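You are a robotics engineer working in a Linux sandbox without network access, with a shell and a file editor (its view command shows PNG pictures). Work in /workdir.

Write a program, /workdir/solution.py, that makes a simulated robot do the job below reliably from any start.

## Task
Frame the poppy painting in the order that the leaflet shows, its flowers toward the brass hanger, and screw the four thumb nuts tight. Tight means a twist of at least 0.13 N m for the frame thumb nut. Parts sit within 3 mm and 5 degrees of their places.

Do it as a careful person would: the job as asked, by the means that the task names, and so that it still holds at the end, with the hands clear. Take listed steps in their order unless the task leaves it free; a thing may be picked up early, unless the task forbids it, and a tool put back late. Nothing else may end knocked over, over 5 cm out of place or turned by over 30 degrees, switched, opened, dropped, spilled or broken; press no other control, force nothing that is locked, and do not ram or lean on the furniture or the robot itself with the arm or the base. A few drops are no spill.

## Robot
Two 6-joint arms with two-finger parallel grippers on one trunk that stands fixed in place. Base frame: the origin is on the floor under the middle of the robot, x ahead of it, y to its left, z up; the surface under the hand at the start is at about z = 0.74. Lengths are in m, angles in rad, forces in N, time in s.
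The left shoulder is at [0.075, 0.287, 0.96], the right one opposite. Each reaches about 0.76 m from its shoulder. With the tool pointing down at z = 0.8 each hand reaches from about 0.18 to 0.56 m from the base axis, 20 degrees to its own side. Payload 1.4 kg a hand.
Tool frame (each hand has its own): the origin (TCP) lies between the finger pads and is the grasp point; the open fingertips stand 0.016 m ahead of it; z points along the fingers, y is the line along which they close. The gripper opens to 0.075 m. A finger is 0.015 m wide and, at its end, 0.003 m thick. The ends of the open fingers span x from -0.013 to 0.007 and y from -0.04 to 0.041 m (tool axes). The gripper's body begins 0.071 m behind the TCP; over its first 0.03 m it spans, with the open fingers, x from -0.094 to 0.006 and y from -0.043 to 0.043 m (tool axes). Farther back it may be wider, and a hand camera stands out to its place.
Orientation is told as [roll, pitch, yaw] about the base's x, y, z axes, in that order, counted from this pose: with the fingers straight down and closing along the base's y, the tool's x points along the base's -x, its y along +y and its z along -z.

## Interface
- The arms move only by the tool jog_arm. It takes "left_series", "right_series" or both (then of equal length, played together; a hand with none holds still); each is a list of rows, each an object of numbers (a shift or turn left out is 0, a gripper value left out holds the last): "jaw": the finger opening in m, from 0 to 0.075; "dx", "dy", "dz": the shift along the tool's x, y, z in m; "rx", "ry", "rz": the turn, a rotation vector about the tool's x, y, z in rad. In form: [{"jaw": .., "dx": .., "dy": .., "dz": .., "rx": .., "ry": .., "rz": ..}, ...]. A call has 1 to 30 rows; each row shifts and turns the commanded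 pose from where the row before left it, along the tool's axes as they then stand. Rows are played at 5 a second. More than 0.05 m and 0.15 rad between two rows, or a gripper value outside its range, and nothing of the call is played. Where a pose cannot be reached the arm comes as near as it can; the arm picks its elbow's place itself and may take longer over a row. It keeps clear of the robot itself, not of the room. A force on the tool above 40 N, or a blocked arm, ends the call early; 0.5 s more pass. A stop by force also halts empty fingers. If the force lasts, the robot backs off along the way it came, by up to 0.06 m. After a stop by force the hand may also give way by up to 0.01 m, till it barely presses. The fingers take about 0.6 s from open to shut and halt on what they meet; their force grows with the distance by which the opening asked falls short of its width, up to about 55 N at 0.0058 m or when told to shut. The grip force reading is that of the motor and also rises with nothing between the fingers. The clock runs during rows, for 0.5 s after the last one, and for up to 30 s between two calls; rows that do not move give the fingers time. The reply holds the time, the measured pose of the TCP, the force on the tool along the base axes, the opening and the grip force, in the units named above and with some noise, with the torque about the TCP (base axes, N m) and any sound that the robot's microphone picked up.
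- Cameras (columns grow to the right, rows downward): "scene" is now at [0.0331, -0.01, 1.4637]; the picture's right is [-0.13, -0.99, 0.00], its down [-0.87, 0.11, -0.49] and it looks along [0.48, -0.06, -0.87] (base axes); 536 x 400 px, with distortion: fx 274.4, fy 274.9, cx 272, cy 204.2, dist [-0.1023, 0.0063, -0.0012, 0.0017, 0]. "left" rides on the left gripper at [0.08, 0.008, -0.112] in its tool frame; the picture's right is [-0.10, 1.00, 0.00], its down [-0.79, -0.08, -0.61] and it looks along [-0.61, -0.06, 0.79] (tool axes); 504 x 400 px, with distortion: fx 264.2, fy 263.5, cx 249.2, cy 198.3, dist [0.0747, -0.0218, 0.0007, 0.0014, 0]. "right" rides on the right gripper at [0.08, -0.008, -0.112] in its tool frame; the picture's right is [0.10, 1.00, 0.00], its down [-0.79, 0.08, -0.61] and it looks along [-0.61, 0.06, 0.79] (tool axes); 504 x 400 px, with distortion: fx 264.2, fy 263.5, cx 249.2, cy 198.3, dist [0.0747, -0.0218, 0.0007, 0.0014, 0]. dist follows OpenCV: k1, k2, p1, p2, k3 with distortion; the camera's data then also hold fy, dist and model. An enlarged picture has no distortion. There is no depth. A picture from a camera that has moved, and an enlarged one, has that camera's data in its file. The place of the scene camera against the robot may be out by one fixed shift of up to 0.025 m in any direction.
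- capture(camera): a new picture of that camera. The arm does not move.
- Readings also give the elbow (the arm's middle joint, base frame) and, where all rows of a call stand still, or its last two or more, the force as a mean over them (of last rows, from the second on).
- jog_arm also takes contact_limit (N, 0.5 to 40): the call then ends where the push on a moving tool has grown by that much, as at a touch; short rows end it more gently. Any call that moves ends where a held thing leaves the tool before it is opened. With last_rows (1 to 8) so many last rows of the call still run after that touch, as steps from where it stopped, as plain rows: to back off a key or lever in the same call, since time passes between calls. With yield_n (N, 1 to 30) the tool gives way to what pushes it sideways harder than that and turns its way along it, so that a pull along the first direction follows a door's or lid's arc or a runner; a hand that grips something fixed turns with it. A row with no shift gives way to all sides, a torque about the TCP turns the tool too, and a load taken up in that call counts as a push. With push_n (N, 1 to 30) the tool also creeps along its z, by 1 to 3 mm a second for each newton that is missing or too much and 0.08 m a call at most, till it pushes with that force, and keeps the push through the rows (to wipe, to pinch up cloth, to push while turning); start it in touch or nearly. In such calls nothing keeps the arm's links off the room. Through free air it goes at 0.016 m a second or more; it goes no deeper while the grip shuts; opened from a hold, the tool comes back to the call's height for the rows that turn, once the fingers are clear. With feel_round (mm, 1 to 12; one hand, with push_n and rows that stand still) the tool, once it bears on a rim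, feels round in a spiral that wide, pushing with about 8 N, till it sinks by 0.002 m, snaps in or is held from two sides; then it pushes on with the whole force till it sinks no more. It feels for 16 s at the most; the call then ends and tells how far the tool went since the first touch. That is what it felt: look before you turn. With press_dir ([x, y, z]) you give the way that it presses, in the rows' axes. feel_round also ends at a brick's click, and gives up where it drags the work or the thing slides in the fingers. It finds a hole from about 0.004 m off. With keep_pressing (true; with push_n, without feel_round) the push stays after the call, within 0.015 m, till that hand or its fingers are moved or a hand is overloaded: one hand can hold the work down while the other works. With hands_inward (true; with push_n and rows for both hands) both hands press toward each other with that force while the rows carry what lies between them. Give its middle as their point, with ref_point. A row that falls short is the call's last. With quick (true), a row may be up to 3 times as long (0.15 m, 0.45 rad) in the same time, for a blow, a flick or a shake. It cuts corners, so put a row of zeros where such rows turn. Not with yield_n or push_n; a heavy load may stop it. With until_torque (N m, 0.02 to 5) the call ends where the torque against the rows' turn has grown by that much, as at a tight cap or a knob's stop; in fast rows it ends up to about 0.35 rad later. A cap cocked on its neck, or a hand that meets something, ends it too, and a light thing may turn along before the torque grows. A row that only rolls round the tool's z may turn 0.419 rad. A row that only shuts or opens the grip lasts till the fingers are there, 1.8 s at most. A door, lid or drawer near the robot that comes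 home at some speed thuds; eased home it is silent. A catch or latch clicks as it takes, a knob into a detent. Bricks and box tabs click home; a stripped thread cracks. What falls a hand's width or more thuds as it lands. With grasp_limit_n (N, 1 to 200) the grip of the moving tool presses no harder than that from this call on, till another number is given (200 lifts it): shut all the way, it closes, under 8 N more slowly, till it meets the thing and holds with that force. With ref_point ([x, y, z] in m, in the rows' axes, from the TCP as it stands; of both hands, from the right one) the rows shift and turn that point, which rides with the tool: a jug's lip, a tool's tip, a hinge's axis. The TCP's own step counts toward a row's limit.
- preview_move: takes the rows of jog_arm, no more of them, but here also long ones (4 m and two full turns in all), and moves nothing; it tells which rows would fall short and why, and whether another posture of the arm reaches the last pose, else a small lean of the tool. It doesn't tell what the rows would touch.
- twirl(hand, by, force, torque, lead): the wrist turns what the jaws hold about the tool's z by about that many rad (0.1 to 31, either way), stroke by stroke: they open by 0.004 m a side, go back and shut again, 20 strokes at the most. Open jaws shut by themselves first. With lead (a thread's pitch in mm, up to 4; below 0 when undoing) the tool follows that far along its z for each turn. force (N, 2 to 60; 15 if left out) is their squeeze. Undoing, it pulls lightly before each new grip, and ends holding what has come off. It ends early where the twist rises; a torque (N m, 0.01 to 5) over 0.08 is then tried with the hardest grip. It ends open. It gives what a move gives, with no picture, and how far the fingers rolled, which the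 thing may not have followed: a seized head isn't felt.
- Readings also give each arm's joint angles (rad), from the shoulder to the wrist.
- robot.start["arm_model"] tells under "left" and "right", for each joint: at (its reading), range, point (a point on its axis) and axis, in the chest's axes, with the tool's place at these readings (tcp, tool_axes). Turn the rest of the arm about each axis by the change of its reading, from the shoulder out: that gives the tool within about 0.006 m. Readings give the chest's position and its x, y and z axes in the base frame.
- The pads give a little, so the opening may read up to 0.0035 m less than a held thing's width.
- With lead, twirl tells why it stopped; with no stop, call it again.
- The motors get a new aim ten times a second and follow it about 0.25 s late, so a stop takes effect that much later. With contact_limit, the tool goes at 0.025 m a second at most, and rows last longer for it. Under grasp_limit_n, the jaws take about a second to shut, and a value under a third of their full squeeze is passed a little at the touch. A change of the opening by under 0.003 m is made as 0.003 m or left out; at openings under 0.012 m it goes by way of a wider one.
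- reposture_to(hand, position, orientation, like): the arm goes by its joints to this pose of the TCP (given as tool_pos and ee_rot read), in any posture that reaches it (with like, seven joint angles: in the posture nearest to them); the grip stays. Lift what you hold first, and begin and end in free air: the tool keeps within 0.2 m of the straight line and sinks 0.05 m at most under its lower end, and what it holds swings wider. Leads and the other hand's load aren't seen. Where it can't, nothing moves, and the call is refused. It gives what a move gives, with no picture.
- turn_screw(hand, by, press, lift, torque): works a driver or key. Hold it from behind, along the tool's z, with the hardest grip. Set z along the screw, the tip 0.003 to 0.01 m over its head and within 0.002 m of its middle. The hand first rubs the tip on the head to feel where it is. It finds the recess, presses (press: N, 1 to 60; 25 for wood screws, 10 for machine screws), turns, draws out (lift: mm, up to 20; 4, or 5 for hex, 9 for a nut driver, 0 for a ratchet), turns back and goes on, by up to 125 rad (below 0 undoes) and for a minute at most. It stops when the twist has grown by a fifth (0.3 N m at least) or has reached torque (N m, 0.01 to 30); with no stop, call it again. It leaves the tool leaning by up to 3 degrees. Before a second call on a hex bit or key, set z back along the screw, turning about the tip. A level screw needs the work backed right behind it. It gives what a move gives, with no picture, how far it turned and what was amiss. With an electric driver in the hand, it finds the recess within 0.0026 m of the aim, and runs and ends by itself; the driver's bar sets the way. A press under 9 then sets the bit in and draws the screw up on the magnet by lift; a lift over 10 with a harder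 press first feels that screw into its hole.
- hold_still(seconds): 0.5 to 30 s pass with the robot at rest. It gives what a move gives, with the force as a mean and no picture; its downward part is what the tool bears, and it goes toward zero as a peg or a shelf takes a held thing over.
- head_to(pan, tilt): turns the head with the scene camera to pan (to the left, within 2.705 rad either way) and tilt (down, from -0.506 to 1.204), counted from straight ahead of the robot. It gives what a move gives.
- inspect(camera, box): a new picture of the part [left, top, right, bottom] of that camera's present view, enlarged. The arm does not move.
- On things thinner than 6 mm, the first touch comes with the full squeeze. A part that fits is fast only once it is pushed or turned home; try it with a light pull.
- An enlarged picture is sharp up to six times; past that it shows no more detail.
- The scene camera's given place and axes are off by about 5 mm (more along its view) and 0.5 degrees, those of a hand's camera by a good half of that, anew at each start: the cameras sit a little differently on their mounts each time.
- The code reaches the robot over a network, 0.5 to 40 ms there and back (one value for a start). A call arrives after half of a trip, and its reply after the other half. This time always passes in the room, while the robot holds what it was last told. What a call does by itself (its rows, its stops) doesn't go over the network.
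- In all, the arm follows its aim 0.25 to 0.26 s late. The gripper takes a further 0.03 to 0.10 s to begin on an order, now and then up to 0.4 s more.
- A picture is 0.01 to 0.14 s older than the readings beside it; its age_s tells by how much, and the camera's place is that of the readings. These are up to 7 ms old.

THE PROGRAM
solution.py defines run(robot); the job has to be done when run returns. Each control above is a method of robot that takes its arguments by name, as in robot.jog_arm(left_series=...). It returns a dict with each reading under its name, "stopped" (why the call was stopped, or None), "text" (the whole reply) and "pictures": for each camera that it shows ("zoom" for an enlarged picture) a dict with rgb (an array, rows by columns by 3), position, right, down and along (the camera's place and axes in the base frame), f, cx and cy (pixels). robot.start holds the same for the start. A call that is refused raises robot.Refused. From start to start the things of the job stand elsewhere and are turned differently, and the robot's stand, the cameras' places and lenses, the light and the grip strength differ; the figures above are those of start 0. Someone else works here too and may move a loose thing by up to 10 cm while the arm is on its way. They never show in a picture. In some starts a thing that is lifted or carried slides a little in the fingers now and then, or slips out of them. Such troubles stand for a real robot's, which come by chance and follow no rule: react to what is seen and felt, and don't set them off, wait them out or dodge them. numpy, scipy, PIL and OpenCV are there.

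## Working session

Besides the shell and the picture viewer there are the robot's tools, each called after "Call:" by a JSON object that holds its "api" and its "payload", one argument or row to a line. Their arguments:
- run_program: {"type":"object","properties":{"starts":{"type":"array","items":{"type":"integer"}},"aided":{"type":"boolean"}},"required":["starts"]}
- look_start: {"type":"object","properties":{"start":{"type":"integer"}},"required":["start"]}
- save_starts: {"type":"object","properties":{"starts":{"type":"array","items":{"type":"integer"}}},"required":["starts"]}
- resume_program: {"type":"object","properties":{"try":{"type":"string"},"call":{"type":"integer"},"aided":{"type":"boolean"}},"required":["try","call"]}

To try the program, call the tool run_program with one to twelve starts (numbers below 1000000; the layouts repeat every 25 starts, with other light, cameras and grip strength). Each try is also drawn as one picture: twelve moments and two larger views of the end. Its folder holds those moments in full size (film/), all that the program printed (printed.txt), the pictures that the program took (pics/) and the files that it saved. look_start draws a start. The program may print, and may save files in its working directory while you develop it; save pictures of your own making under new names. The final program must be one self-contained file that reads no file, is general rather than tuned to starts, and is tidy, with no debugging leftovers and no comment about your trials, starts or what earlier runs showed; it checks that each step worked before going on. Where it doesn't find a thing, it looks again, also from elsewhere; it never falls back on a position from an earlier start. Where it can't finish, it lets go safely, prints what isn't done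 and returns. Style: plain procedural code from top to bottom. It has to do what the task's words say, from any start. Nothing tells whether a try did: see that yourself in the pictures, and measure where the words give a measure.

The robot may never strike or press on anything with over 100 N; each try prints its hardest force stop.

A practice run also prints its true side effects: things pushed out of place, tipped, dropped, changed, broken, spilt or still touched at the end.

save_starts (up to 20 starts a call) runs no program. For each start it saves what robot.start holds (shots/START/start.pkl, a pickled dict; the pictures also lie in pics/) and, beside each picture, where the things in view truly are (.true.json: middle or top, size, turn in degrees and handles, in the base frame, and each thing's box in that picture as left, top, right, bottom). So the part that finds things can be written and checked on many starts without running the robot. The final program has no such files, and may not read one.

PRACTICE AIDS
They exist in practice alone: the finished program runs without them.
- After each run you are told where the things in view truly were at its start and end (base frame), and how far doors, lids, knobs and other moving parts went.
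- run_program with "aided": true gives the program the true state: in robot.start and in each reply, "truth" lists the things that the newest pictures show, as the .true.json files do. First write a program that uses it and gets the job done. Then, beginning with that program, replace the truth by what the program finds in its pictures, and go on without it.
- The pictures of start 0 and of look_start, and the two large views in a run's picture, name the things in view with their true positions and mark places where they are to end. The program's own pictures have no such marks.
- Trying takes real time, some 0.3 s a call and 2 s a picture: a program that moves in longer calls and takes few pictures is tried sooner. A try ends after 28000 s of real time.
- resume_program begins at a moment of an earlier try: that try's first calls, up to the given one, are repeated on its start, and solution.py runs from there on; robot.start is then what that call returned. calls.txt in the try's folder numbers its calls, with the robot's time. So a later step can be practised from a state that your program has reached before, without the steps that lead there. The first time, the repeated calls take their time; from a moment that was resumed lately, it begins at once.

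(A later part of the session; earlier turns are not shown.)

```bash
cd /workdir/dev && cat ctl.py
```

```text
# ---------------------------------------------------------------- where the hands truly are
# The readings come from the motors. Each arm's joint offsets, sag and the shift of its base are learnt
# from what its camera sees of the parts.

W = SimpleNamespace()
PLAY = np.radians(0.2)
RUN_UP = np.array([0.022, 0.014, 0.018, 0.018, 0.018, 0.018])
MODEL_MEAN = np.r_[np.zeros(6), 0.002, 0.002, 0.003, 0.003, np.zeros(5), PLAY]
MODEL_SPREAD = np.r_[0.01, 0.02, 0.02, 0.05, 0.04, 0.05, 0.001, 0.002, 0.01, 0.01, 0.015, 0.015, 0.008, 0.005, 0.005, 0.001]
FINGERTIP = np.array([0.004, 0.0022, 0.0168])
OPEN = 0.075


class Setback(Exception):
    """A step did not work. It may be tried again after a new look at the table."""


def new_arm(reply, hand):
    q, whole = np.delete(reply[hand + '_joint angles'], 2), view_of(reply['pictures'][hand])
    return SimpleNamespace(q=q, aim=q.copy(), goal=q.copy(), way=np.zeros(6), bias=np.zeros(6), slack=0.0, jaw=OPEN,
                           twist=0.0, model=MODEL_MEAN.copy(), notes=[], fix=np.eye(4), whole=whole,
                           camera=inv(read_pose(reply, hand)) @ whole['T'], load=None, taken=None, parked=False,
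                           adrift=False)


def note_readings(reply):
    for hand, arm in W.arms.items():
        q = np.delete(reply[hand + '_joint angles'], 2)
        J = jacobian(hand, q) * np.array([1, 1, 1, 0.3, 0.3, 0.3])[:, None]
        miss = gap(forward(hand, q), read_pose(reply, hand)) * [1, 1, 1, 0.3, 0.3, 0.3]
        q = q + np.linalg.solve(J.T @ J + 0.003 * np.eye(6), J.T @ miss)
        arm.q, arm.jaw, arm.twist = q, reply[hand + '_gripper_width'], reply[hand + '_moment'][2]
    return reply


def weight_torques(hand, q):
    T, points, axes = chain(hand, q)
    weights = [((points[1] + points[2]) / 2, 12, 1), ((points[2] + points[3]) / 2, 10, 2), (points[4], 7, 3),
               (apply(T, [-0.03, 0, -0.1]), 7, 4)]
    torque = np.zeros(6)
    for place, weight, last in weights:
        arms = place - points[:last + 1]
        torque[:last + 1] += weight * (arms[:, 0] * axes[:last + 1, 1] - arms[:, 1] * axes[:last + 1, 0])
    return torque


def joint_errors(hand, q, slack, model):
    return model[:6] + np.r_[model[15] * slack, model[6:10] * weight_torques(hand, q)[1:5], 0]


def lag(hand, q):
    """How far friction holds each sliding joint behind its aim."""
    return np.array([0.0045, 0.002 + 0.0012 * abs(weight_torques(hand, q)[1]), 0.0068, 0.0085, 0.0083, 0.0077])


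def base_error(hand, model):
    return about(shoulder(hand), turn([model[13], model[14], 0]), model[10:13])


def modelled(hand, q, slack, model):
    return base_error(hand, model) @ forward(hand, q + joint_errors(hand, q, slack, model))


def tool(hand):
    """The best knowledge of the tool's true pose."""
    arm = W.arms[hand]
    return arm.fix @ modelled(hand, arm.q, arm.slack, arm.model)


def joints_for(hand, T, slack=0.0):
    """The readings at which the tool truly has this pose, and their margin to the limits."""
    arm = W.arms[hand]
    true, margin = inverse(hand, inv(arm.fix @ base_error(hand, arm.model)) @ T)
    q = true - joint_errors(hand, true - arm.model[:6], slack, arm.model)
    return q, min(margin, (q - LIMITS[:, 0]).min(), (LIMITS[:, 1] - q).min(), 0.5 * (q[2] - FORE_BEND - 0.05))


def learn(hand, seen, covariance):
    """Take in a sighting of the tool's true pose, with its covariance about the TCP."""
    arm = W.arms[hand]
    floor = np.diag(np.array([0.0007] * 3 + [0.002] * 3) ** 2)
    note = (arm.q.copy(), arm.slack, seen, np.linalg.cholesky(np.linalg.inv(covariance + floor)).T)
    if len(arm.notes) < 24:
        arm.notes.append(note)

        def misses(x):
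            model = MODEL_MEAN + x * MODEL_SPREAD
            return np.concatenate([x] + [w @ gap(modelled(hand, q, slack, model), T) for q, slack, T, w in arm.notes])

        fit = least_squares(misses, (arm.model - MODEL_MEAN) / MODEL_SPREAD, loss='soft_l1', f_scale=2.5, max_nfev=4)
        arm.model = MODEL_MEAN + fit.x * MODEL_SPREAD


# ---------------------------------------------------------------- looking with the hands

def finger_mask(view, T, jaw):
    """The part of a hand camera's picture that the gripper covers."""
    mask = np.zeros(view['rgb'].shape[:2], np.uint8)
    solids = [[[x, y, z] for x in (0.008, -0.09) for y in (-0.062, 0.062) for z in (-0.066, -0.1)]]
    for s in (1, -1):
        slices = [(0.0185, -0.005, 0.004), (-0.01, -0.018, 0.0115), (-0.05, -0.05, 0.03), (-0.071, -0.085, 0.03)]
        rings = [[[x, s * (jaw / 2 + y), z] for x in (back, 0.006) for y in (-0.001, thick)] for z, back, thick in slices]
        solids += [a + b for a, b in zip(rings, rings[1:])]
    for solid in solids:
        corners = np.clip(project(view, apply(T, solid)), -4000, 4000)
        cv2.fillConvexPoly(mask, cv2.convexHull(corners.astype(np.int32)), 1)
    return cv2.dilate(mask, np.ones((3, 3))).astype(np.float32)


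def hand_view(hand, picture):
    arm, T = W.arms[hand], tool(hand)
    view = dict(view_of(picture), T=T @ arm.camera)
    view['blind'] = finger_mask(view, T, arm.jaw)
    return view


def capture(hand):
    return hand_view(hand, W.robot.capture(camera=hand)['pictures'][hand])


def enlarge(camera, points, margin=0.0):
    """An enlarged picture of the part of a camera's view that holds the points."""
    view = W.scene if camera == 'scene' else dict(W.arms[camera].whole, T=tool(camera) @ W.arms[camera].camera)
    uv, size = project(view, points), np.array(view['rgb'].shape[1::-1])
    low, high = np.clip(uv.min(0), 0, size), np.clip(uv.max(0), 0, size)
    half = size * np.clip(((high - low) / size).max() * (0.5 + margin), 1 / 12, 0.5)
    middle = np.clip((low + high) / 2, half, size - half)
    sides = [int(a) for a in np.r_[middle - half, middle + half]]
    picture = W.robot.inspect(camera=camera, box=sides)['pictures']['zoom']
    return dict(view_of(picture), T=view['T']) if camera == 'scene' else hand_view(camera, picture)


def find_fingertips(hand, views):
    """Correct the camera's place on the hand by where the open fingertips stand in its pictures."""
    arm = W.arms[hand]
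    view = dict(views[0], T=arm.camera, rgb=np.max([v['rgb'] for v in views], 0))
    across, along = np.meshgrid(np.arange(0.024, 0.056, 0.0002), np.arange(0.034, -0.014, -0.0002))
    rows, misses = [0.07 * np.eye(3)], [np.zeros(3)]
    for s in (1, -1):
        plane = np.stack([np.full_like(across, FINGERTIP[0]), s * across, along], -1)
        light = sample(view['rgb'], project(view, plane))[..., 0] ** GAMMA
        dark = np.percentile(light, 4)
        labels = cv2.connectedComponents((light < dark + 0.12 * (np.median(light) - dark)).astype(np.uint8))[1]
        core = labels == np.bincount(labels[-1][labels[-1] > 0], minlength=1).argmax()
        ground = cv2.dilate(light, np.ones((17, 17)))
        finger = core | (cv2.dilate(core.astype(np.uint8), np.ones((11, 11))) > 0) & (light < (dark + ground) / 2)
        top = np.nonzero(finger.any(1))[0].min()
        seen = np.array([FINGERTIP[0], s * across[top:top + 12][finger[top:top + 12]].mean(), along[top, 0]])
        ray = (seen - arm.camera[:3, 3]) / norm(seen - arm.camera[:3, 3])
        rows.append(np.eye(3) - np.outer(ray, ray))
        misses.append(rows[-1] @ (FINGERTIP * [1, s, 1] + [0, s * arm.jaw / 2, 0] - seen))
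    rows, misses = np.vstack(rows), np.concatenate(misses)
    shift = np.linalg.lstsq(rows, misses, rcond=None)[0]
    trail('tips', hand, shift * 1000, norm(rows @ shift - misses) * 1000)
    if norm(rows @ shift - misses) > 0.0016:
        raise Setback(f'the {hand} camera does not show its fingertips clearly')
    arm.camera = shifted(arm.camera, shift)


def scenery(but=()):
    return [thing for name, thing in W.parts.items() if name not in but]


def held():
    return [arm.load[0] for arm in W.arms.values() if arm.load]


def carry_loads():
    for hand, arm in W.arms.items():
        if arm.load:
            W.parts[arm.load[0]]['T'] = tool(hand) @ arm.load[1]


def locate(hand, views, names=None, wide=0.0, study=False, level=False):
    """Find the hand's true pose from the named parts in its pictures. Returns whether they were seen."""
    arm = W.arms[hand]
    carry_loads()
    names = [n for n in names or W.parts if n not in held() and W.parts[n]['kind'] != 'rest']
    movers, others = [W.parts[n] for n in names], scenery(names)
    T = tool(hand)
    views = [dict(view, T=T @ arm.camera) for view in views]
    eye = views[0]['T']

    def shift_hand(motion):
        for view in views:
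            view['T'] = inv(motion) @ view['T']
        if arm.load:
            W.parts[arm.load[0]]['T'] = inv(motion) @ W.parts[arm.load[0]]['T']
        return inv(motion) @ T

    if wide:
        turns = lattice((0, 1), (0, 1), (0, 1), (wide, 0.013), (wide, 0.013), (wide * 0.8, 0.03))
        turns[:, 3:] = turns[:, 3:] @ eye[:3, :3].T
        T = shift_hand(best_motion(views[0], movers, others, eye[:3, 3], turns, 3)[0])
        motion = align(views[:1], movers, others, T[:3, 3], [0.02] * 3 + [0.05] * 3, (14, 10, 6))[0]
        T = shift_hand(motion)
    spread = [0.003, 0.003] + [1e-5] * 4 if level else [0.003] * 3 + [0.02 if wide else 0.006] * 3
    if len(views) > 1:
        T = shift_hand(align(views[:1], movers, others, T[:3, 3], spread, (7, 4))[0])
    motion, share, count, covariance = align(views, movers, others, T[:3, 3], spread, (7, 4, 3, 2))
    T = shift_hand(motion)
    seen = share > 0.5 and count > (100 if study else 30) or share > 0.62 and count > 15 and not wide
    trail('locate', hand, share=share, count=count, off=gap(tool(hand), T) * 1000, views=views, things=(movers, others))
    if seen:
        if study:
            learn(hand, T, covariance)
        arm.fix = T @ inv(modelled(hand, arm.q, arm.slack, arm.model))
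    carry_loads()
    return seen


# ---------------------------------------------------------------- moving

def row_between(A, B):
    D = inv(A) @ B
    return dict(zip(('dx', 'dy', 'dz', 'rx', 'ry', 'rz'), np.r_[D[:3, 3], turn_of(D[:3, :3])].tolist()))


def play(hand, aims, jaw=None, **options):
    """Send the arm through joint aims, one row each. Returns why it was stopped, or None."""
    arm = W.arms[hand]
    for first in range(0, len(aims), 30):
        chunk = [arm.aim] + list(aims[first:first + 30])
        poses = [forward(hand, q) for q in chunk]
        rows = [row_between(a, b) for a, b in zip(poses, poses[1:])]
        if jaw is not None:
            for row, width in zip(rows, np.broadcast_to(jaw, len(aims))[first:]):
                row['jaw'] = float(width)
        reply = note_readings(W.robot.jog_arm(**{hand + '_series': rows}, **options))
        arm.aim, arm.parked = chunk[-1], False
        stop = reply['stopped'] or ('out of reach' if 'out of reach' in reply['text'] else '')
        if stop:
            trail('stopped', hand, why=reply['stopped'] or [line for line in reply['text'].splitlines() if 'out of reach' in line])
            arm.aim, arm.goal, arm.way, arm.bias, arm.adrift = arm.q.copy(), arm.q.copy(), np.zeros(6), np.zeros(6), True
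            break
    carry_loads()
    if arm.load and 'left the tool' in stop:
        name, arm.load = arm.load[0], None
        raise Setback(f'the {name} slipped out of the fingers')
    return stop


def renew_aim(hand):
    """After a stop, make sure from which pose the robot counts the next rows. For free air only."""
    arm = W.arms[hand]
    T = forward(hand, arm.aim)
    try:
        note_readings(W.robot.reposture_to(hand=hand, position=T[:3, 3].tolist(), like=np.insert(arm.aim, 2, 0).tolist(),
                                           orientation=Rotation.from_matrix(T[:3, :3] @ DOWN).as_euler('xyz').tolist()))
        arm.adrift = False
    except W.robot.Refused as reason:
        print('The aim could not be renewed:', reason)


def follow(hand, path, jaw=None, **options):
    """Lead the joints along a path of readings, each aimed ahead by what its friction holds it back."""
    arm = W.arms[hand]
    aims, mark = [], arm.goal.copy()
    longest = np.array([0.045, 0.135]) * (2.9 if options.get('quick') else 1)
    for q in path:
        moving = (q - mark) * arm.way > 0
        moving |= np.abs(q - mark) > 0.003
        arm.way, mark = np.where(moving, np.sign(q - mark), arm.way), np.where(moving, q, mark)
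        aim, last = mark + arm.bias + lag(hand, mark) * arm.way, aims[-1] if aims else arm.aim
        step = gap(forward(hand, last), forward(hand, aim))
        count = int((norm(step.reshape(2, 3), axis=1) / longest).max()) + 1
        aims += [last + (aim - last) * (k + 1) / count for k in range(count)]
    arm.goal, arm.slack = mark, -arm.way[0]
    if np.ndim(jaw):
        jaw = np.interp(np.linspace(0, 1, len(aims)), np.linspace(0, 1, len(jaw)), jaw)
    return play(hand, aims, jaw, **options)


def take_up_miss(hand, share=1.0):
    """In free air, what the joints fell short by is added to their later aims."""
    arm = W.arms[hand]
    arm.bias = np.clip(arm.bias + share * (arm.goal - arm.q), -0.04, 0.04)
    arm.goal = arm.aim - arm.bias - lag(hand, arm.goal) * arm.way


def intended(hand):
    arm = W.arms[hand]
    return arm.fix @ modelled(hand, arm.goal, arm.slack, arm.model)


def through(hand, poses, jaw=None, **options):
    """Move the tool through true poses, one row each."""
    arm = W.arms[hand]
    path, slack, last = [], arm.slack, arm.goal
    for T in poses:
        q = joints_for(hand, T, slack)[0]
        if abs(q[0] - last[0]) > 0.003:
            slack, last = -np.sign(q[0] - last[0]), q
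            q = joints_for(hand, T, slack)[0]
        path.append(q)
    return follow(hand, path, jaw, **options)


def steps(A, B, step):
    d = gap(A, B)
    count = int(max(norm(d[:3]) / step, norm(d[3:]) / (4 * step))) + 1
    return [blend(A, B, (k + 1) / count) for k in range(count)]


def line(hand, T, step=0.02, jaw=None, **options):
    """Move the tool straight to a true pose."""
    return through(hand, steps(intended(hand), T, step), jaw, **options)


def miss_of(hand, T, point=(0, 0, 0)):
    now = tool(hand)
    return np.r_[apply(T, point) - apply(now, point), gap(now, T)[3:]]


def settle(hand, goal, back, near_enough, look=None, tries=5):
    """Come to goal() from the side of back, look, and come again with a better aim until near_enough().

    Every joint arrives sliding, and the same way each time, which makes the arrival repeatable.
    """
    arm = W.arms[hand]
    stroke = joints_for(hand, goal())[0] - joints_for(hand, shifted(goal(), back))[0]
    way = np.where(np.abs(stroke) > 0.002, np.sign(stroke), np.where(arm.way < 0, -1.0, 1.0))
    run_up = np.maximum(RUN_UP - np.abs(stroke), 0) * way
    q = joints_for(hand, goal(), -way[0])[0]
    for attempt in range(tries):
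        path = [q - s * stroke for s in (0.5, 1.0) if attempt]
        path += [q - stroke - s * run_up for s in (1.0, 1.0, 0.6, 0.3, 0.0)]
        count = 4 + int(norm(back) / 0.008)
        if follow(hand, path + [q - stroke * (1 - (k + 1) / count) ** 1.4 for k in range(count)]):
            return False
        if look:
            look()
        done = near_enough()
        if done:
            break
        q = q + (0.6 if attempt else 1.0) * (joints_for(hand, goal(), -way[0])[0] - arm.q)
    take_up_miss(hand)
    return done


def set_jaw(hand, width, rows=2, **options):
    return play(hand, [W.arms[hand].aim] * rows, width, **options)
```

```bash
cd /workdir/dev && cat plan.py act.py
```

```text
# ---------------------------------------------------------------- what the hands can reach

TIP = 0.0168
FINGER = np.array([[-0.046, -0.093, 0.025], [-0.033, -0.053, 0.019], [-0.0135, -0.033, 0.011], [0.005, -0.016, 0.006],
                   [TIP, -0.005, 0.0035]])
LAYERS = ['painting', 'red', 'cream', 'gilt', 'pane', 'frame']
SEAT = {'painting': 0.008, 'red': 0.011, 'cream': 0.014, 'gilt': 0.017, 'pane': 0.020, 'frame': WALL_H}
OVERLAP, PINCH_JAW = 0.012, 0.026
DIPS, TILTS = np.radians([28, 33, 38, 44, 50]), np.radians([14, 18, 22, 27, 33])
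RELEASES = np.array(list(itertools.product(DIPS[2:], (0.008, 0.013))))
STAND = dict(part('box', pose()), blocks=np.array([block(-0.3, 0.158, -0.43, 0.43, 0.7, 0.9, 'unsure')] + [
    block(-0.3, 0.135, s * 0.24, s * 0.36, 0.9, 1.05, 'unsure') for s in (1, -1)]))


def hand_points(jaw):
    """Points on the surface of the fingers, the gripper's body, its camera and the wrist, in tool axes."""
    points = []
    for z in np.r_[np.arange(TIP, -0.01, -0.005), -0.016, -0.024, -0.033, -0.046]:
        back, thick = (np.interp(z, FINGER[:, 0], FINGER[:, k]) for k in (1, 2))
        points += itertools.product(np.linspace(back, 0.006, 2 + int(-back / 0.012)),
                                    [s * (jaw / 2 + y) for s in (1, -1) for y in (0, thick)], [z])
    half = max(0.045, 0.032 + jaw / 2)
    points += itertools.product(np.linspace(-0.094, 0.008, 6), np.linspace(-half, half, 3), (-0.055, -0.072, -0.09))
    points += itertools.product((0.066, 0.094), (-0.022, 0, 0.022), (-0.104, -0.132))
    points += [(-0.044 + 0.033 * np.cos(a), 0.033 * np.sin(a), z) for a in np.arange(8) * np.pi / 4
               for z in (-0.12, -0.15, -0.18, -0.21)]
    return np.array(points)


def solids(thing):
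    """Low and high corners of boxes that enclose a part."""
    if thing['kind'] == 'pane':
        return np.array([[-SHEET_X, -SHEET_Y, 0, SHEET_X, SHEET_Y, THICK['pane']]])
    rods = [[x - r, y - r, z0, x + r, y + r, z1 + 0.002] for x, y, r, z0, z1, _ in thing['rods']]
    return np.array(list(thing['blocks'][:, :6]) + rods)


def distance(X, things, far=0.02):
    """How far points are from the nearest of the things, up to a limit."""
    flat_X = X.reshape(-1, 3)
    d = np.full(len(flat_X), far)
    for thing in things:
        boxes = solids(thing)
        low, high = boxes[:, :3].min(0), boxes[:, 3:].max(0)
        corners = apply(thing['T'], list(itertools.product(*zip(low, high))))
        near = np.nonzero(flat_X[:, 2] < corners[:, 2].max() + far)[0]
        near = near[((flat_X[near, :2] > corners.min(0)[:2] - far) & (flat_X[near, :2] < corners.max(0)[:2] + far)).all(1)]
        P = apply(inv(thing['T']), flat_X[near])
        for b in boxes:
            outside = np.maximum(b[:3] - P, P - b[3:])
            d[near] = np.minimum(d[near], norm(np.maximum(outside, 0), axis=1) + np.minimum(outside.max(1), 0))
    return d.reshape(X.shape[:-1])


def clearance(poses, jaw, things):
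    """The room round the hand at each pose. The farther a point is from the fingertips, the more it needs."""
    points = hand_points(jaw)
    X = apply_each(poses, points)
    above_table = np.where(points[:, 2] > 0.004, 0.002, 0) + X[..., 2] - TABLE
    return (np.minimum(distance(X, things), above_table) - 0.025 * (TIP - points[:, 2])).min(-1)


def ease(hand, stages):
    """How well candidates can be carried out, from 1 (easily) down to 0 and below (not at all).

    Each stage holds the candidates' tool poses, the jaws' opening and the things to keep clear of.
    """
    score = np.ones(np.broadcast_shapes(*[poses.shape[:-2] for poses, _, _ in stages]))
    model, readings = W.arms[hand].model, []
    for poses, _, _ in stages:
        q, margin = inverse(hand, inv(base_error(hand, model)) @ poses)
        q = np.broadcast_to(q - model[:6], score.shape + (6,))
        margin = np.minimum(margin, np.minimum(q - LIMITS[:, 0], LIMITS[:, 1] - q).min(-1))
        score = np.minimum(score, (margin - 0.06) / 0.25)
        readings.append(q)
    for q, (poses, jaw, things) in zip(readings, stages):
        poses = np.broadcast_to(poses, score.shape + (4, 4))
        near = (score > 0) & (poses[..., 0, 3] < 0.4)
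        room = distance(apply_each(forward(hand, q[near]), hand_points(jaw)), [STAND], 0.03).min(-1)
        score[near] = np.minimum(score[near], (room - 0.003) / 0.027)
        if things is not None:
            score[score > 0] = np.minimum(score[score > 0], clearance(poses[score > 0], jaw, things) / 0.002)
    return score


def edge_frame(side, half_x=SHEET_X, half_y=SHEET_Y):
    """The middle of one of a part's four lower edges, with x pointing inward."""
    return pose(R=rz(side * np.pi / 2)) @ pose([-(half_x, half_y)[side % 2], 0, 0])


def half_length(side):
    return (SHEET_X, SHEET_Y)[side % 2]


def border_grips(kind):
    """Ways to take a part by its border from above: tool poses in the part's axes, with width and awkwardness."""
    grips = []
    size, spots, low = (FRAME_X, FRAME_Y), (0.0, -0.007, 0.007), 0.002
    if kind == 'back':
        widths, spots, low = (WALL_W, WALL_W), (-0.036, 0.036), 0.011
    elif kind == 'frame':
        widths, spots = (FRAME_X - WINDOW_X, FRAME_Y - WINDOW_Y), (0.0, -0.025, 0.025)
    else:
        widths, size, low = BORDER[kind], (SHEET_X, SHEET_Y), -0.0025
    for side, way, lean, spot in itertools.product(range(4), (1, -1), np.radians([-20, -5, 10, 20, 30, 38, 45]), spots):
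        R, width = tool_axes(way * np.pi / 2, lean), widths[side % 2]
        tips = np.array([[x, 0, TIP] for x in (-0.005, 0.006)]) @ R.T
        G = pose([width / 2, spot - tips[:, 1].mean(), low - tips[:, 2].min()], R)
        grips.append(SimpleNamespace(T=edge_frame(side, *size) @ G, side=side, width=width,
                                     cost=0.3 * abs(lean - 0.2) + 3 * abs(spot) + 0.03 * (side % 2 == 0)))
    return grips


def tipped(side, tilt, roll=0.0):
    """A sheet raised at one side, and rolled, about a corner of its opposite edge."""
    corner = edge_frame(side) @ pose([2 * half_length(side), -np.sign(roll) * half_length(side + 1), 0])
    return corner @ pose(R=spin(0, roll) @ spin(1, tilt)) @ inv(corner)


def under_edge(grip, dip, jaw, tilt=0.0):
    """An open pinch, turned down by dip, whose lower finger bears the edge of a sheet that is tipped by tilt."""
    edge = edge_frame(grip.side)
    raised = (tipped(grip.side, tilt) @ edge)[:3, 3] - edge[:3, 3]
    return shifted(edge @ pose(R=spin(1, dip)) @ pose([0, 0, max(jaw / 2 - grip.G[2, 3], 0)]) @ grip.G, raised)


def scoop(grip, dip, back=0.0):
    """The open pinch with its lower fingertip just over the table, under the edge of a sheet on its rest."""
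    T = under_edge(grip, dip, PINCH_JAW)
    low = apply(T, hand_points(PINCH_JAW)[:8])[:, 2].min()
    return shifted(T, UP * min(0.0015 - REST_H - low, 0) - back * edge_frame(grip.side)[:3, 0])


def letting_go(kind, side, high):
    """The tilt at which a sheet's edge, and the fingertip under it, is so high over the wall."""
    return np.arcsin((WALL_H + high - SEAT[kind]) / (2 * half_length(side)))


@functools.lru_cache
def pinch_grips(kind):
    """Ways to take a sheet by its faces. G is the tool's pose in the axes of the edge that is held.

    With each go the poses, in the sheet's axes, to scoop it up, to carry it tipped and to let go of it.
    """
    grips = []
    for side, top, slant, spot in itertools.product(range(4), (1, -1), np.arange(-4, 5) * 0.2, np.arange(-2, 3) * 0.0125):
        R = rz(slant) @ np.array([[0, 0, 1], [top, 0, 0], [0, top, 0]])
        G = pose([OVERLAP, spot, THICK[kind] / 2] - TIP * R[:, 2], R)
        grip = SimpleNamespace(T=edge_frame(side) @ G, G=G, side=side, cost=0.4 * abs(slant) + 8 * abs(spot))
        grip.scoops = [scoop(grip, dip) for dip in DIPS]
        grip.carries = [tipped(side, tilt) @ grip.T for tilt in TILTS]
        grip.releases = [under_edge(grip, dip, 0.02, letting_go(kind, side, high)) for dip, high in RELEASES]
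        grips.append(grip)
    return grips


def best_of(score, choices, cost):
    best = (score - cost).argmax(1)
    return score[np.arange(len(score)), best], choices[best]


def pinch_picks(hand, grips, T, things):
    """For each grip, the ease of picking a sheet up, the dip to scoop with and the tilt to close at."""
    low, high = T @ np.array([g.scoops for g in grips]), T @ np.array([g.carries for g in grips])
    out = shifted(low, -0.018 * (T @ np.array([edge_frame(g.side) for g in grips]))[:, None, :3, 0])
    a, dips = best_of(ease(hand, [(low, PINCH_JAW, things), (out, PINCH_JAW, things), (shifted(out, 0.04 * UP), 0, None)]),
                      DIPS, 0.4 * DIPS)
    b, tilts = best_of(ease(hand, [(high, 0.006, things), (shifted(high, 0.04 * UP), 0, None)]), TILTS, 0.4 * TILTS)
    return np.minimum(a, b), dips, tilts


def pinch_places(hand, grips, seat, things):
    """For each grip, the ease of laying a sheet in, the tilt to come in at, and the dip and height to let go with."""
    low, high = seat @ np.array([g.releases for g in grips]), seat @ np.array([g.carries for g in grips])
    a, ends = best_of(ease(hand, [(low, 0.02, things), (low @ pose([0, 0, -0.025]), 0, None)]), RELEASES,
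                      0.4 * np.abs(RELEASES[:, 0] - 0.78) + 40 * RELEASES[:, 1])
    b, tilts = best_of(ease(hand, [(shifted(high, -0.003 * UP), 0.013, things), (shifted(high, 0.04 * UP), 0, None)]),
                       TILTS, 0.4 * TILTS)
    return np.minimum(a, b), tilts, *ends.T


def border_picks(hand, grips, T, things):
    score = np.zeros(len(grips))
    for width in {g.width for g in grips}:
        some = np.array([g.width == width for g in grips])
        G = T @ np.array([g.T for g in grips])[some]
        score[some] = ease(hand, [(G, width + 0.009, things), (shifted(G, 0.05 * UP), 0, None)])
    return (score,)


def pushes(side, spot, start):
    """Shut fingers in a gap of the wall, start outside the pocket: tool poses in the back's axes, and their awkwardness."""
    z = np.arange(TIP, -0.006, -0.001)
    back, thick = (np.interp(z, FINGER[:, 0], FINGER[:, k]) for k in (1, 2))
    tips = np.vstack([np.column_stack([x + 0 * z, s * thick, z]) for x in (back, 0.006) for s in (1, -1)])
    poses, costs = [], []
    for heading, lean in itertools.product(np.arange(24) * np.pi / 12, (0.0, 0.2, 0.4, 0.6, 0.75)):
        R = tool_axes(heading, lean)
        X = tips @ R.T
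        height = X[:, 2] - X[:, 2].min()
        lead = X[height < 0.006][X[height < 0.006, 0].argmax()]
        poses.append(pose([-start - lead[0], spot - X[height < 0.006, 1].mean(), WALL_H - 0.004 - X[:, 2].min()], R))
        costs.append(100 * (lead[0] - X[height < 0.002, 0].max()) + 0.2 * abs(lean - 0.3))
    return edge_frame(side) @ np.array(poses), np.array(costs)


# ---------------------------------------------------------------- going about

PARK = {'left': pose([0.21, 0.35, 1.0], tool_axes(0.3, 0.25)), 'right': pose([0.19, -0.47, 1.0], tool_axes(-0.9, 0.25))}


def obstacles(but=()):
    return scenery(but) + W.room


def corners_of(name):
    boxes = solids(W.parts[name])
    return np.array(list(itertools.product(*zip(boxes[:, :3].min(0), boxes[:, 3:].max(0)))))


def place_of(name):
    return W.parts[name]['T'][:3, 3]


def bearing(hand, point):
    return np.arctan2(*(point - shoulder(hand))[1::-1])


def reach_to(hand, points):
    return norm((points - shoulder(hand))[..., :2], axis=-1)


def way_to(hand, T):
    """A swing by the joints to a pose, raised on the way as far as hand and load need to pass over things."""
    arm = W.arms[hand]
    start, end = arm.goal, joints_for(hand, T)[0]
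    rough = [forward(hand, start + (end - start) * s) for s in np.linspace(0, 1, 9)]
    length = sum(max(norm(gap(a, b)[:3]), 0.33 * norm(gap(a, b)[3:])) for a, b in zip(rough, rough[1:]))
    share = np.linspace(0, 1, int(length / (0.025 if arm.load else 0.035)) + 4)
    eased = 0.5 * share + 0.5 * share ** 2 * (3 - 2 * share)
    poses = np.array([modelled(hand, start + (end - start) * s, 0, arm.model) for s in eased])
    points = hand_points(arm.jaw)
    things = obstacles(arm.load[:1] if arm.load else ()) + [dict(STAND, T=shifted(base_error(hand, arm.model), [0.01, 0, 0]))]
    if arm.load:
        low, high = corners_of(arm.load[0])[[0, -1]]
        spread = np.stack(np.meshgrid(*[np.linspace(a, b, n) for a, b, n in zip(low, high, (11, 9, 2))]), -1)
        points = np.vstack([points, apply(arm.load[1], spread.reshape(-1, 3))])
    X = apply_each(poses, points)
    lifts = np.arange(0, 0.16, 0.015)
    room = np.array([np.minimum(distance(X + lift * UP, things), X[..., 2] + lift - TABLE - 0.015).min(1) for lift in lifts])
    wanted = np.minimum(0.018, np.interp(share, [0, 0.25, 0.75, 1], [room[0, 0], 0.018, 0.018, room[0, -1]]))
    lift = lifts[np.minimum(room - wanted + 0.001, 0).argmax(0)]
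    lift = np.array([(lift - 0.015 * np.abs(np.arange(len(lift)) - k)).max() for k in range(len(lift))])
    path = [joints_for(hand, shifted(P, up * UP))[0] for P, up in zip(poses, lift)]
    path += [joints_for(hand, shifted(T, up * UP))[0] for up in np.arange(lift[-1] - 0.015, -0.001, -0.015)]
    trail('travel', hand, T[:3, 3] * 1000, lift=lift.max(), room=(room - wanted).max(0).min(), margin=joints_for(hand, T)[1])
    return path


def travel(hand, T, jaw=None):
    arm = W.arms[hand]
    arm.fix = np.eye(4)
    for _ in range(2):
        if arm.adrift:
            renew_aim(hand)
        stop = follow(hand, way_to(hand, T), jaw)
        if stop != 'out of reach':
            break
    if stop:
        raise Setback(f'the {hand} arm was stopped on its way')
    take_up_miss(hand, 0.6)


def rise(hand, height, step=0.012):
    line(hand, shifted(intended(hand), height * UP), step)


def park(hand, aside=0.0):
    """Take a hand out of the scene camera's way. One that holds something only turns aside."""
    arm, T = W.arms[hand], tool(hand)
    if arm.load:
        angle = (0.45 if hand == 'left' else -0.6) * abs(aside) - 0.6 * (hand == 'right') - bearing(hand, T[:3, 3])
        travel(hand, about(shoulder(hand), rz(angle), max(0.86 - T[2, 3], 0) * UP) @ T)
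    elif aside or not arm.parked:
        travel(hand, about(shoulder(hand), rz(SIDE[hand] * aside)) @ PARK[hand], OPEN)
        arm.parked = not aside


def use(hand):
    park('left' if hand == 'right' else 'right')
    W.last = hand


def hand_views(hand, views):
    return [dict(view, T=tool(hand) @ W.arms[hand].camera) for view in views]


def fit_part(thing, views, others, spread, reaches, pivot=(0, 0, 0)):
    """Lay a part's outline on the pictures. spread holds how far it may move along and about its own axes.

    Returns its pose, the share of the outline that was found and the number of points found.
    """
    axes = np.kron(np.eye(2), thing['T'][:3, :3])
    covariance = axes @ np.diag(np.maximum(spread, 1e-5) ** 2) @ axes.T
    motion, share, count, _ = align(views, [thing], others, apply(thing['T'], pivot), covariance, reaches)
    return motion @ thing['T'], share, count


def refit(name, views, spread, reaches=(8, 5, 3, 2), pivot=(0, 0, 0)):
    """Correct a part's pose by the pictures. Returns whether they show it."""
    thing = W.parts[name]
    T, share, count = fit_part(thing, views, scenery([name]), spread, reaches, pivot)
    trail('refit', name, gap(thing['T'], T) * 1000, share=share, count=count, views=views, things=([dict(thing, T=T)], scenery([name])))
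    if share > 0.4 and count > 20:
        thing['T'] = T
    return share > 0.4 and count > 20


def sight(hand, name):
    """Look with a hand's camera, and make the hand's pose agree with a part's."""
    view = capture(hand)
    locate(hand, [view], [name])
    return hand_views(hand, [view])[0]


def first_sight(hand, name):
    """After a journey, find the hand's pose among all parts and make sure that this one is still there."""
    view = capture(hand)
    if not locate(hand, [view], wide=0.045, study=True):
        locate(hand, [view])
    refit(name, hand_views(hand, [view]), [0.005, 0.005, 0, 0, 0, 0.04], (12, 8, 5, 3))
    if not (locate(hand, [view], [name]) or locate(hand, [view], [name], wide=0.04)):
        raise Setback(f'the {name} is not where it was')
    return hand_views(hand, [view])[0]


def hold(hand, name):
    W.arms[hand].load = (name, inv(tool(hand)) @ W.parts[name]['T'])


def grasp(hand, width, force):
    """Shut the fingers on something of this width."""
    arm = W.arms[hand]
    set_jaw(hand, 0.0, 6, grasp_limit_n=force)
    arm.taken = tool(hand)
    trail('jaw', arm.jaw, width, _T['last'][hand + '_grip_force'])
    if not -0.004 < arm.jaw - width < 0.003:
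        raise Setback('the fingers did not close on the part')


def grip_border(hand, name, T, width, force):
    """Come down over a border, to the tool pose T in the part's axes, and take hold of it."""
    def over(height=0.014):
        return shifted(W.parts[name]['T'] @ T, height * UP)

    use(hand)
    travel(hand, over(0.045), width + 0.01)
    first_sight(hand, name)
    settle(hand, over, 0.02 * UP, lambda: norm(miss_of(hand, over())[:2]) < 0.002, lambda: sight(hand, name), 3)
    line(hand, over(0), 0.004)
    trail('at grip', miss_of(hand, over(0)) * 1000)
    grasp(hand, width, force)
    hold(hand, name)
```

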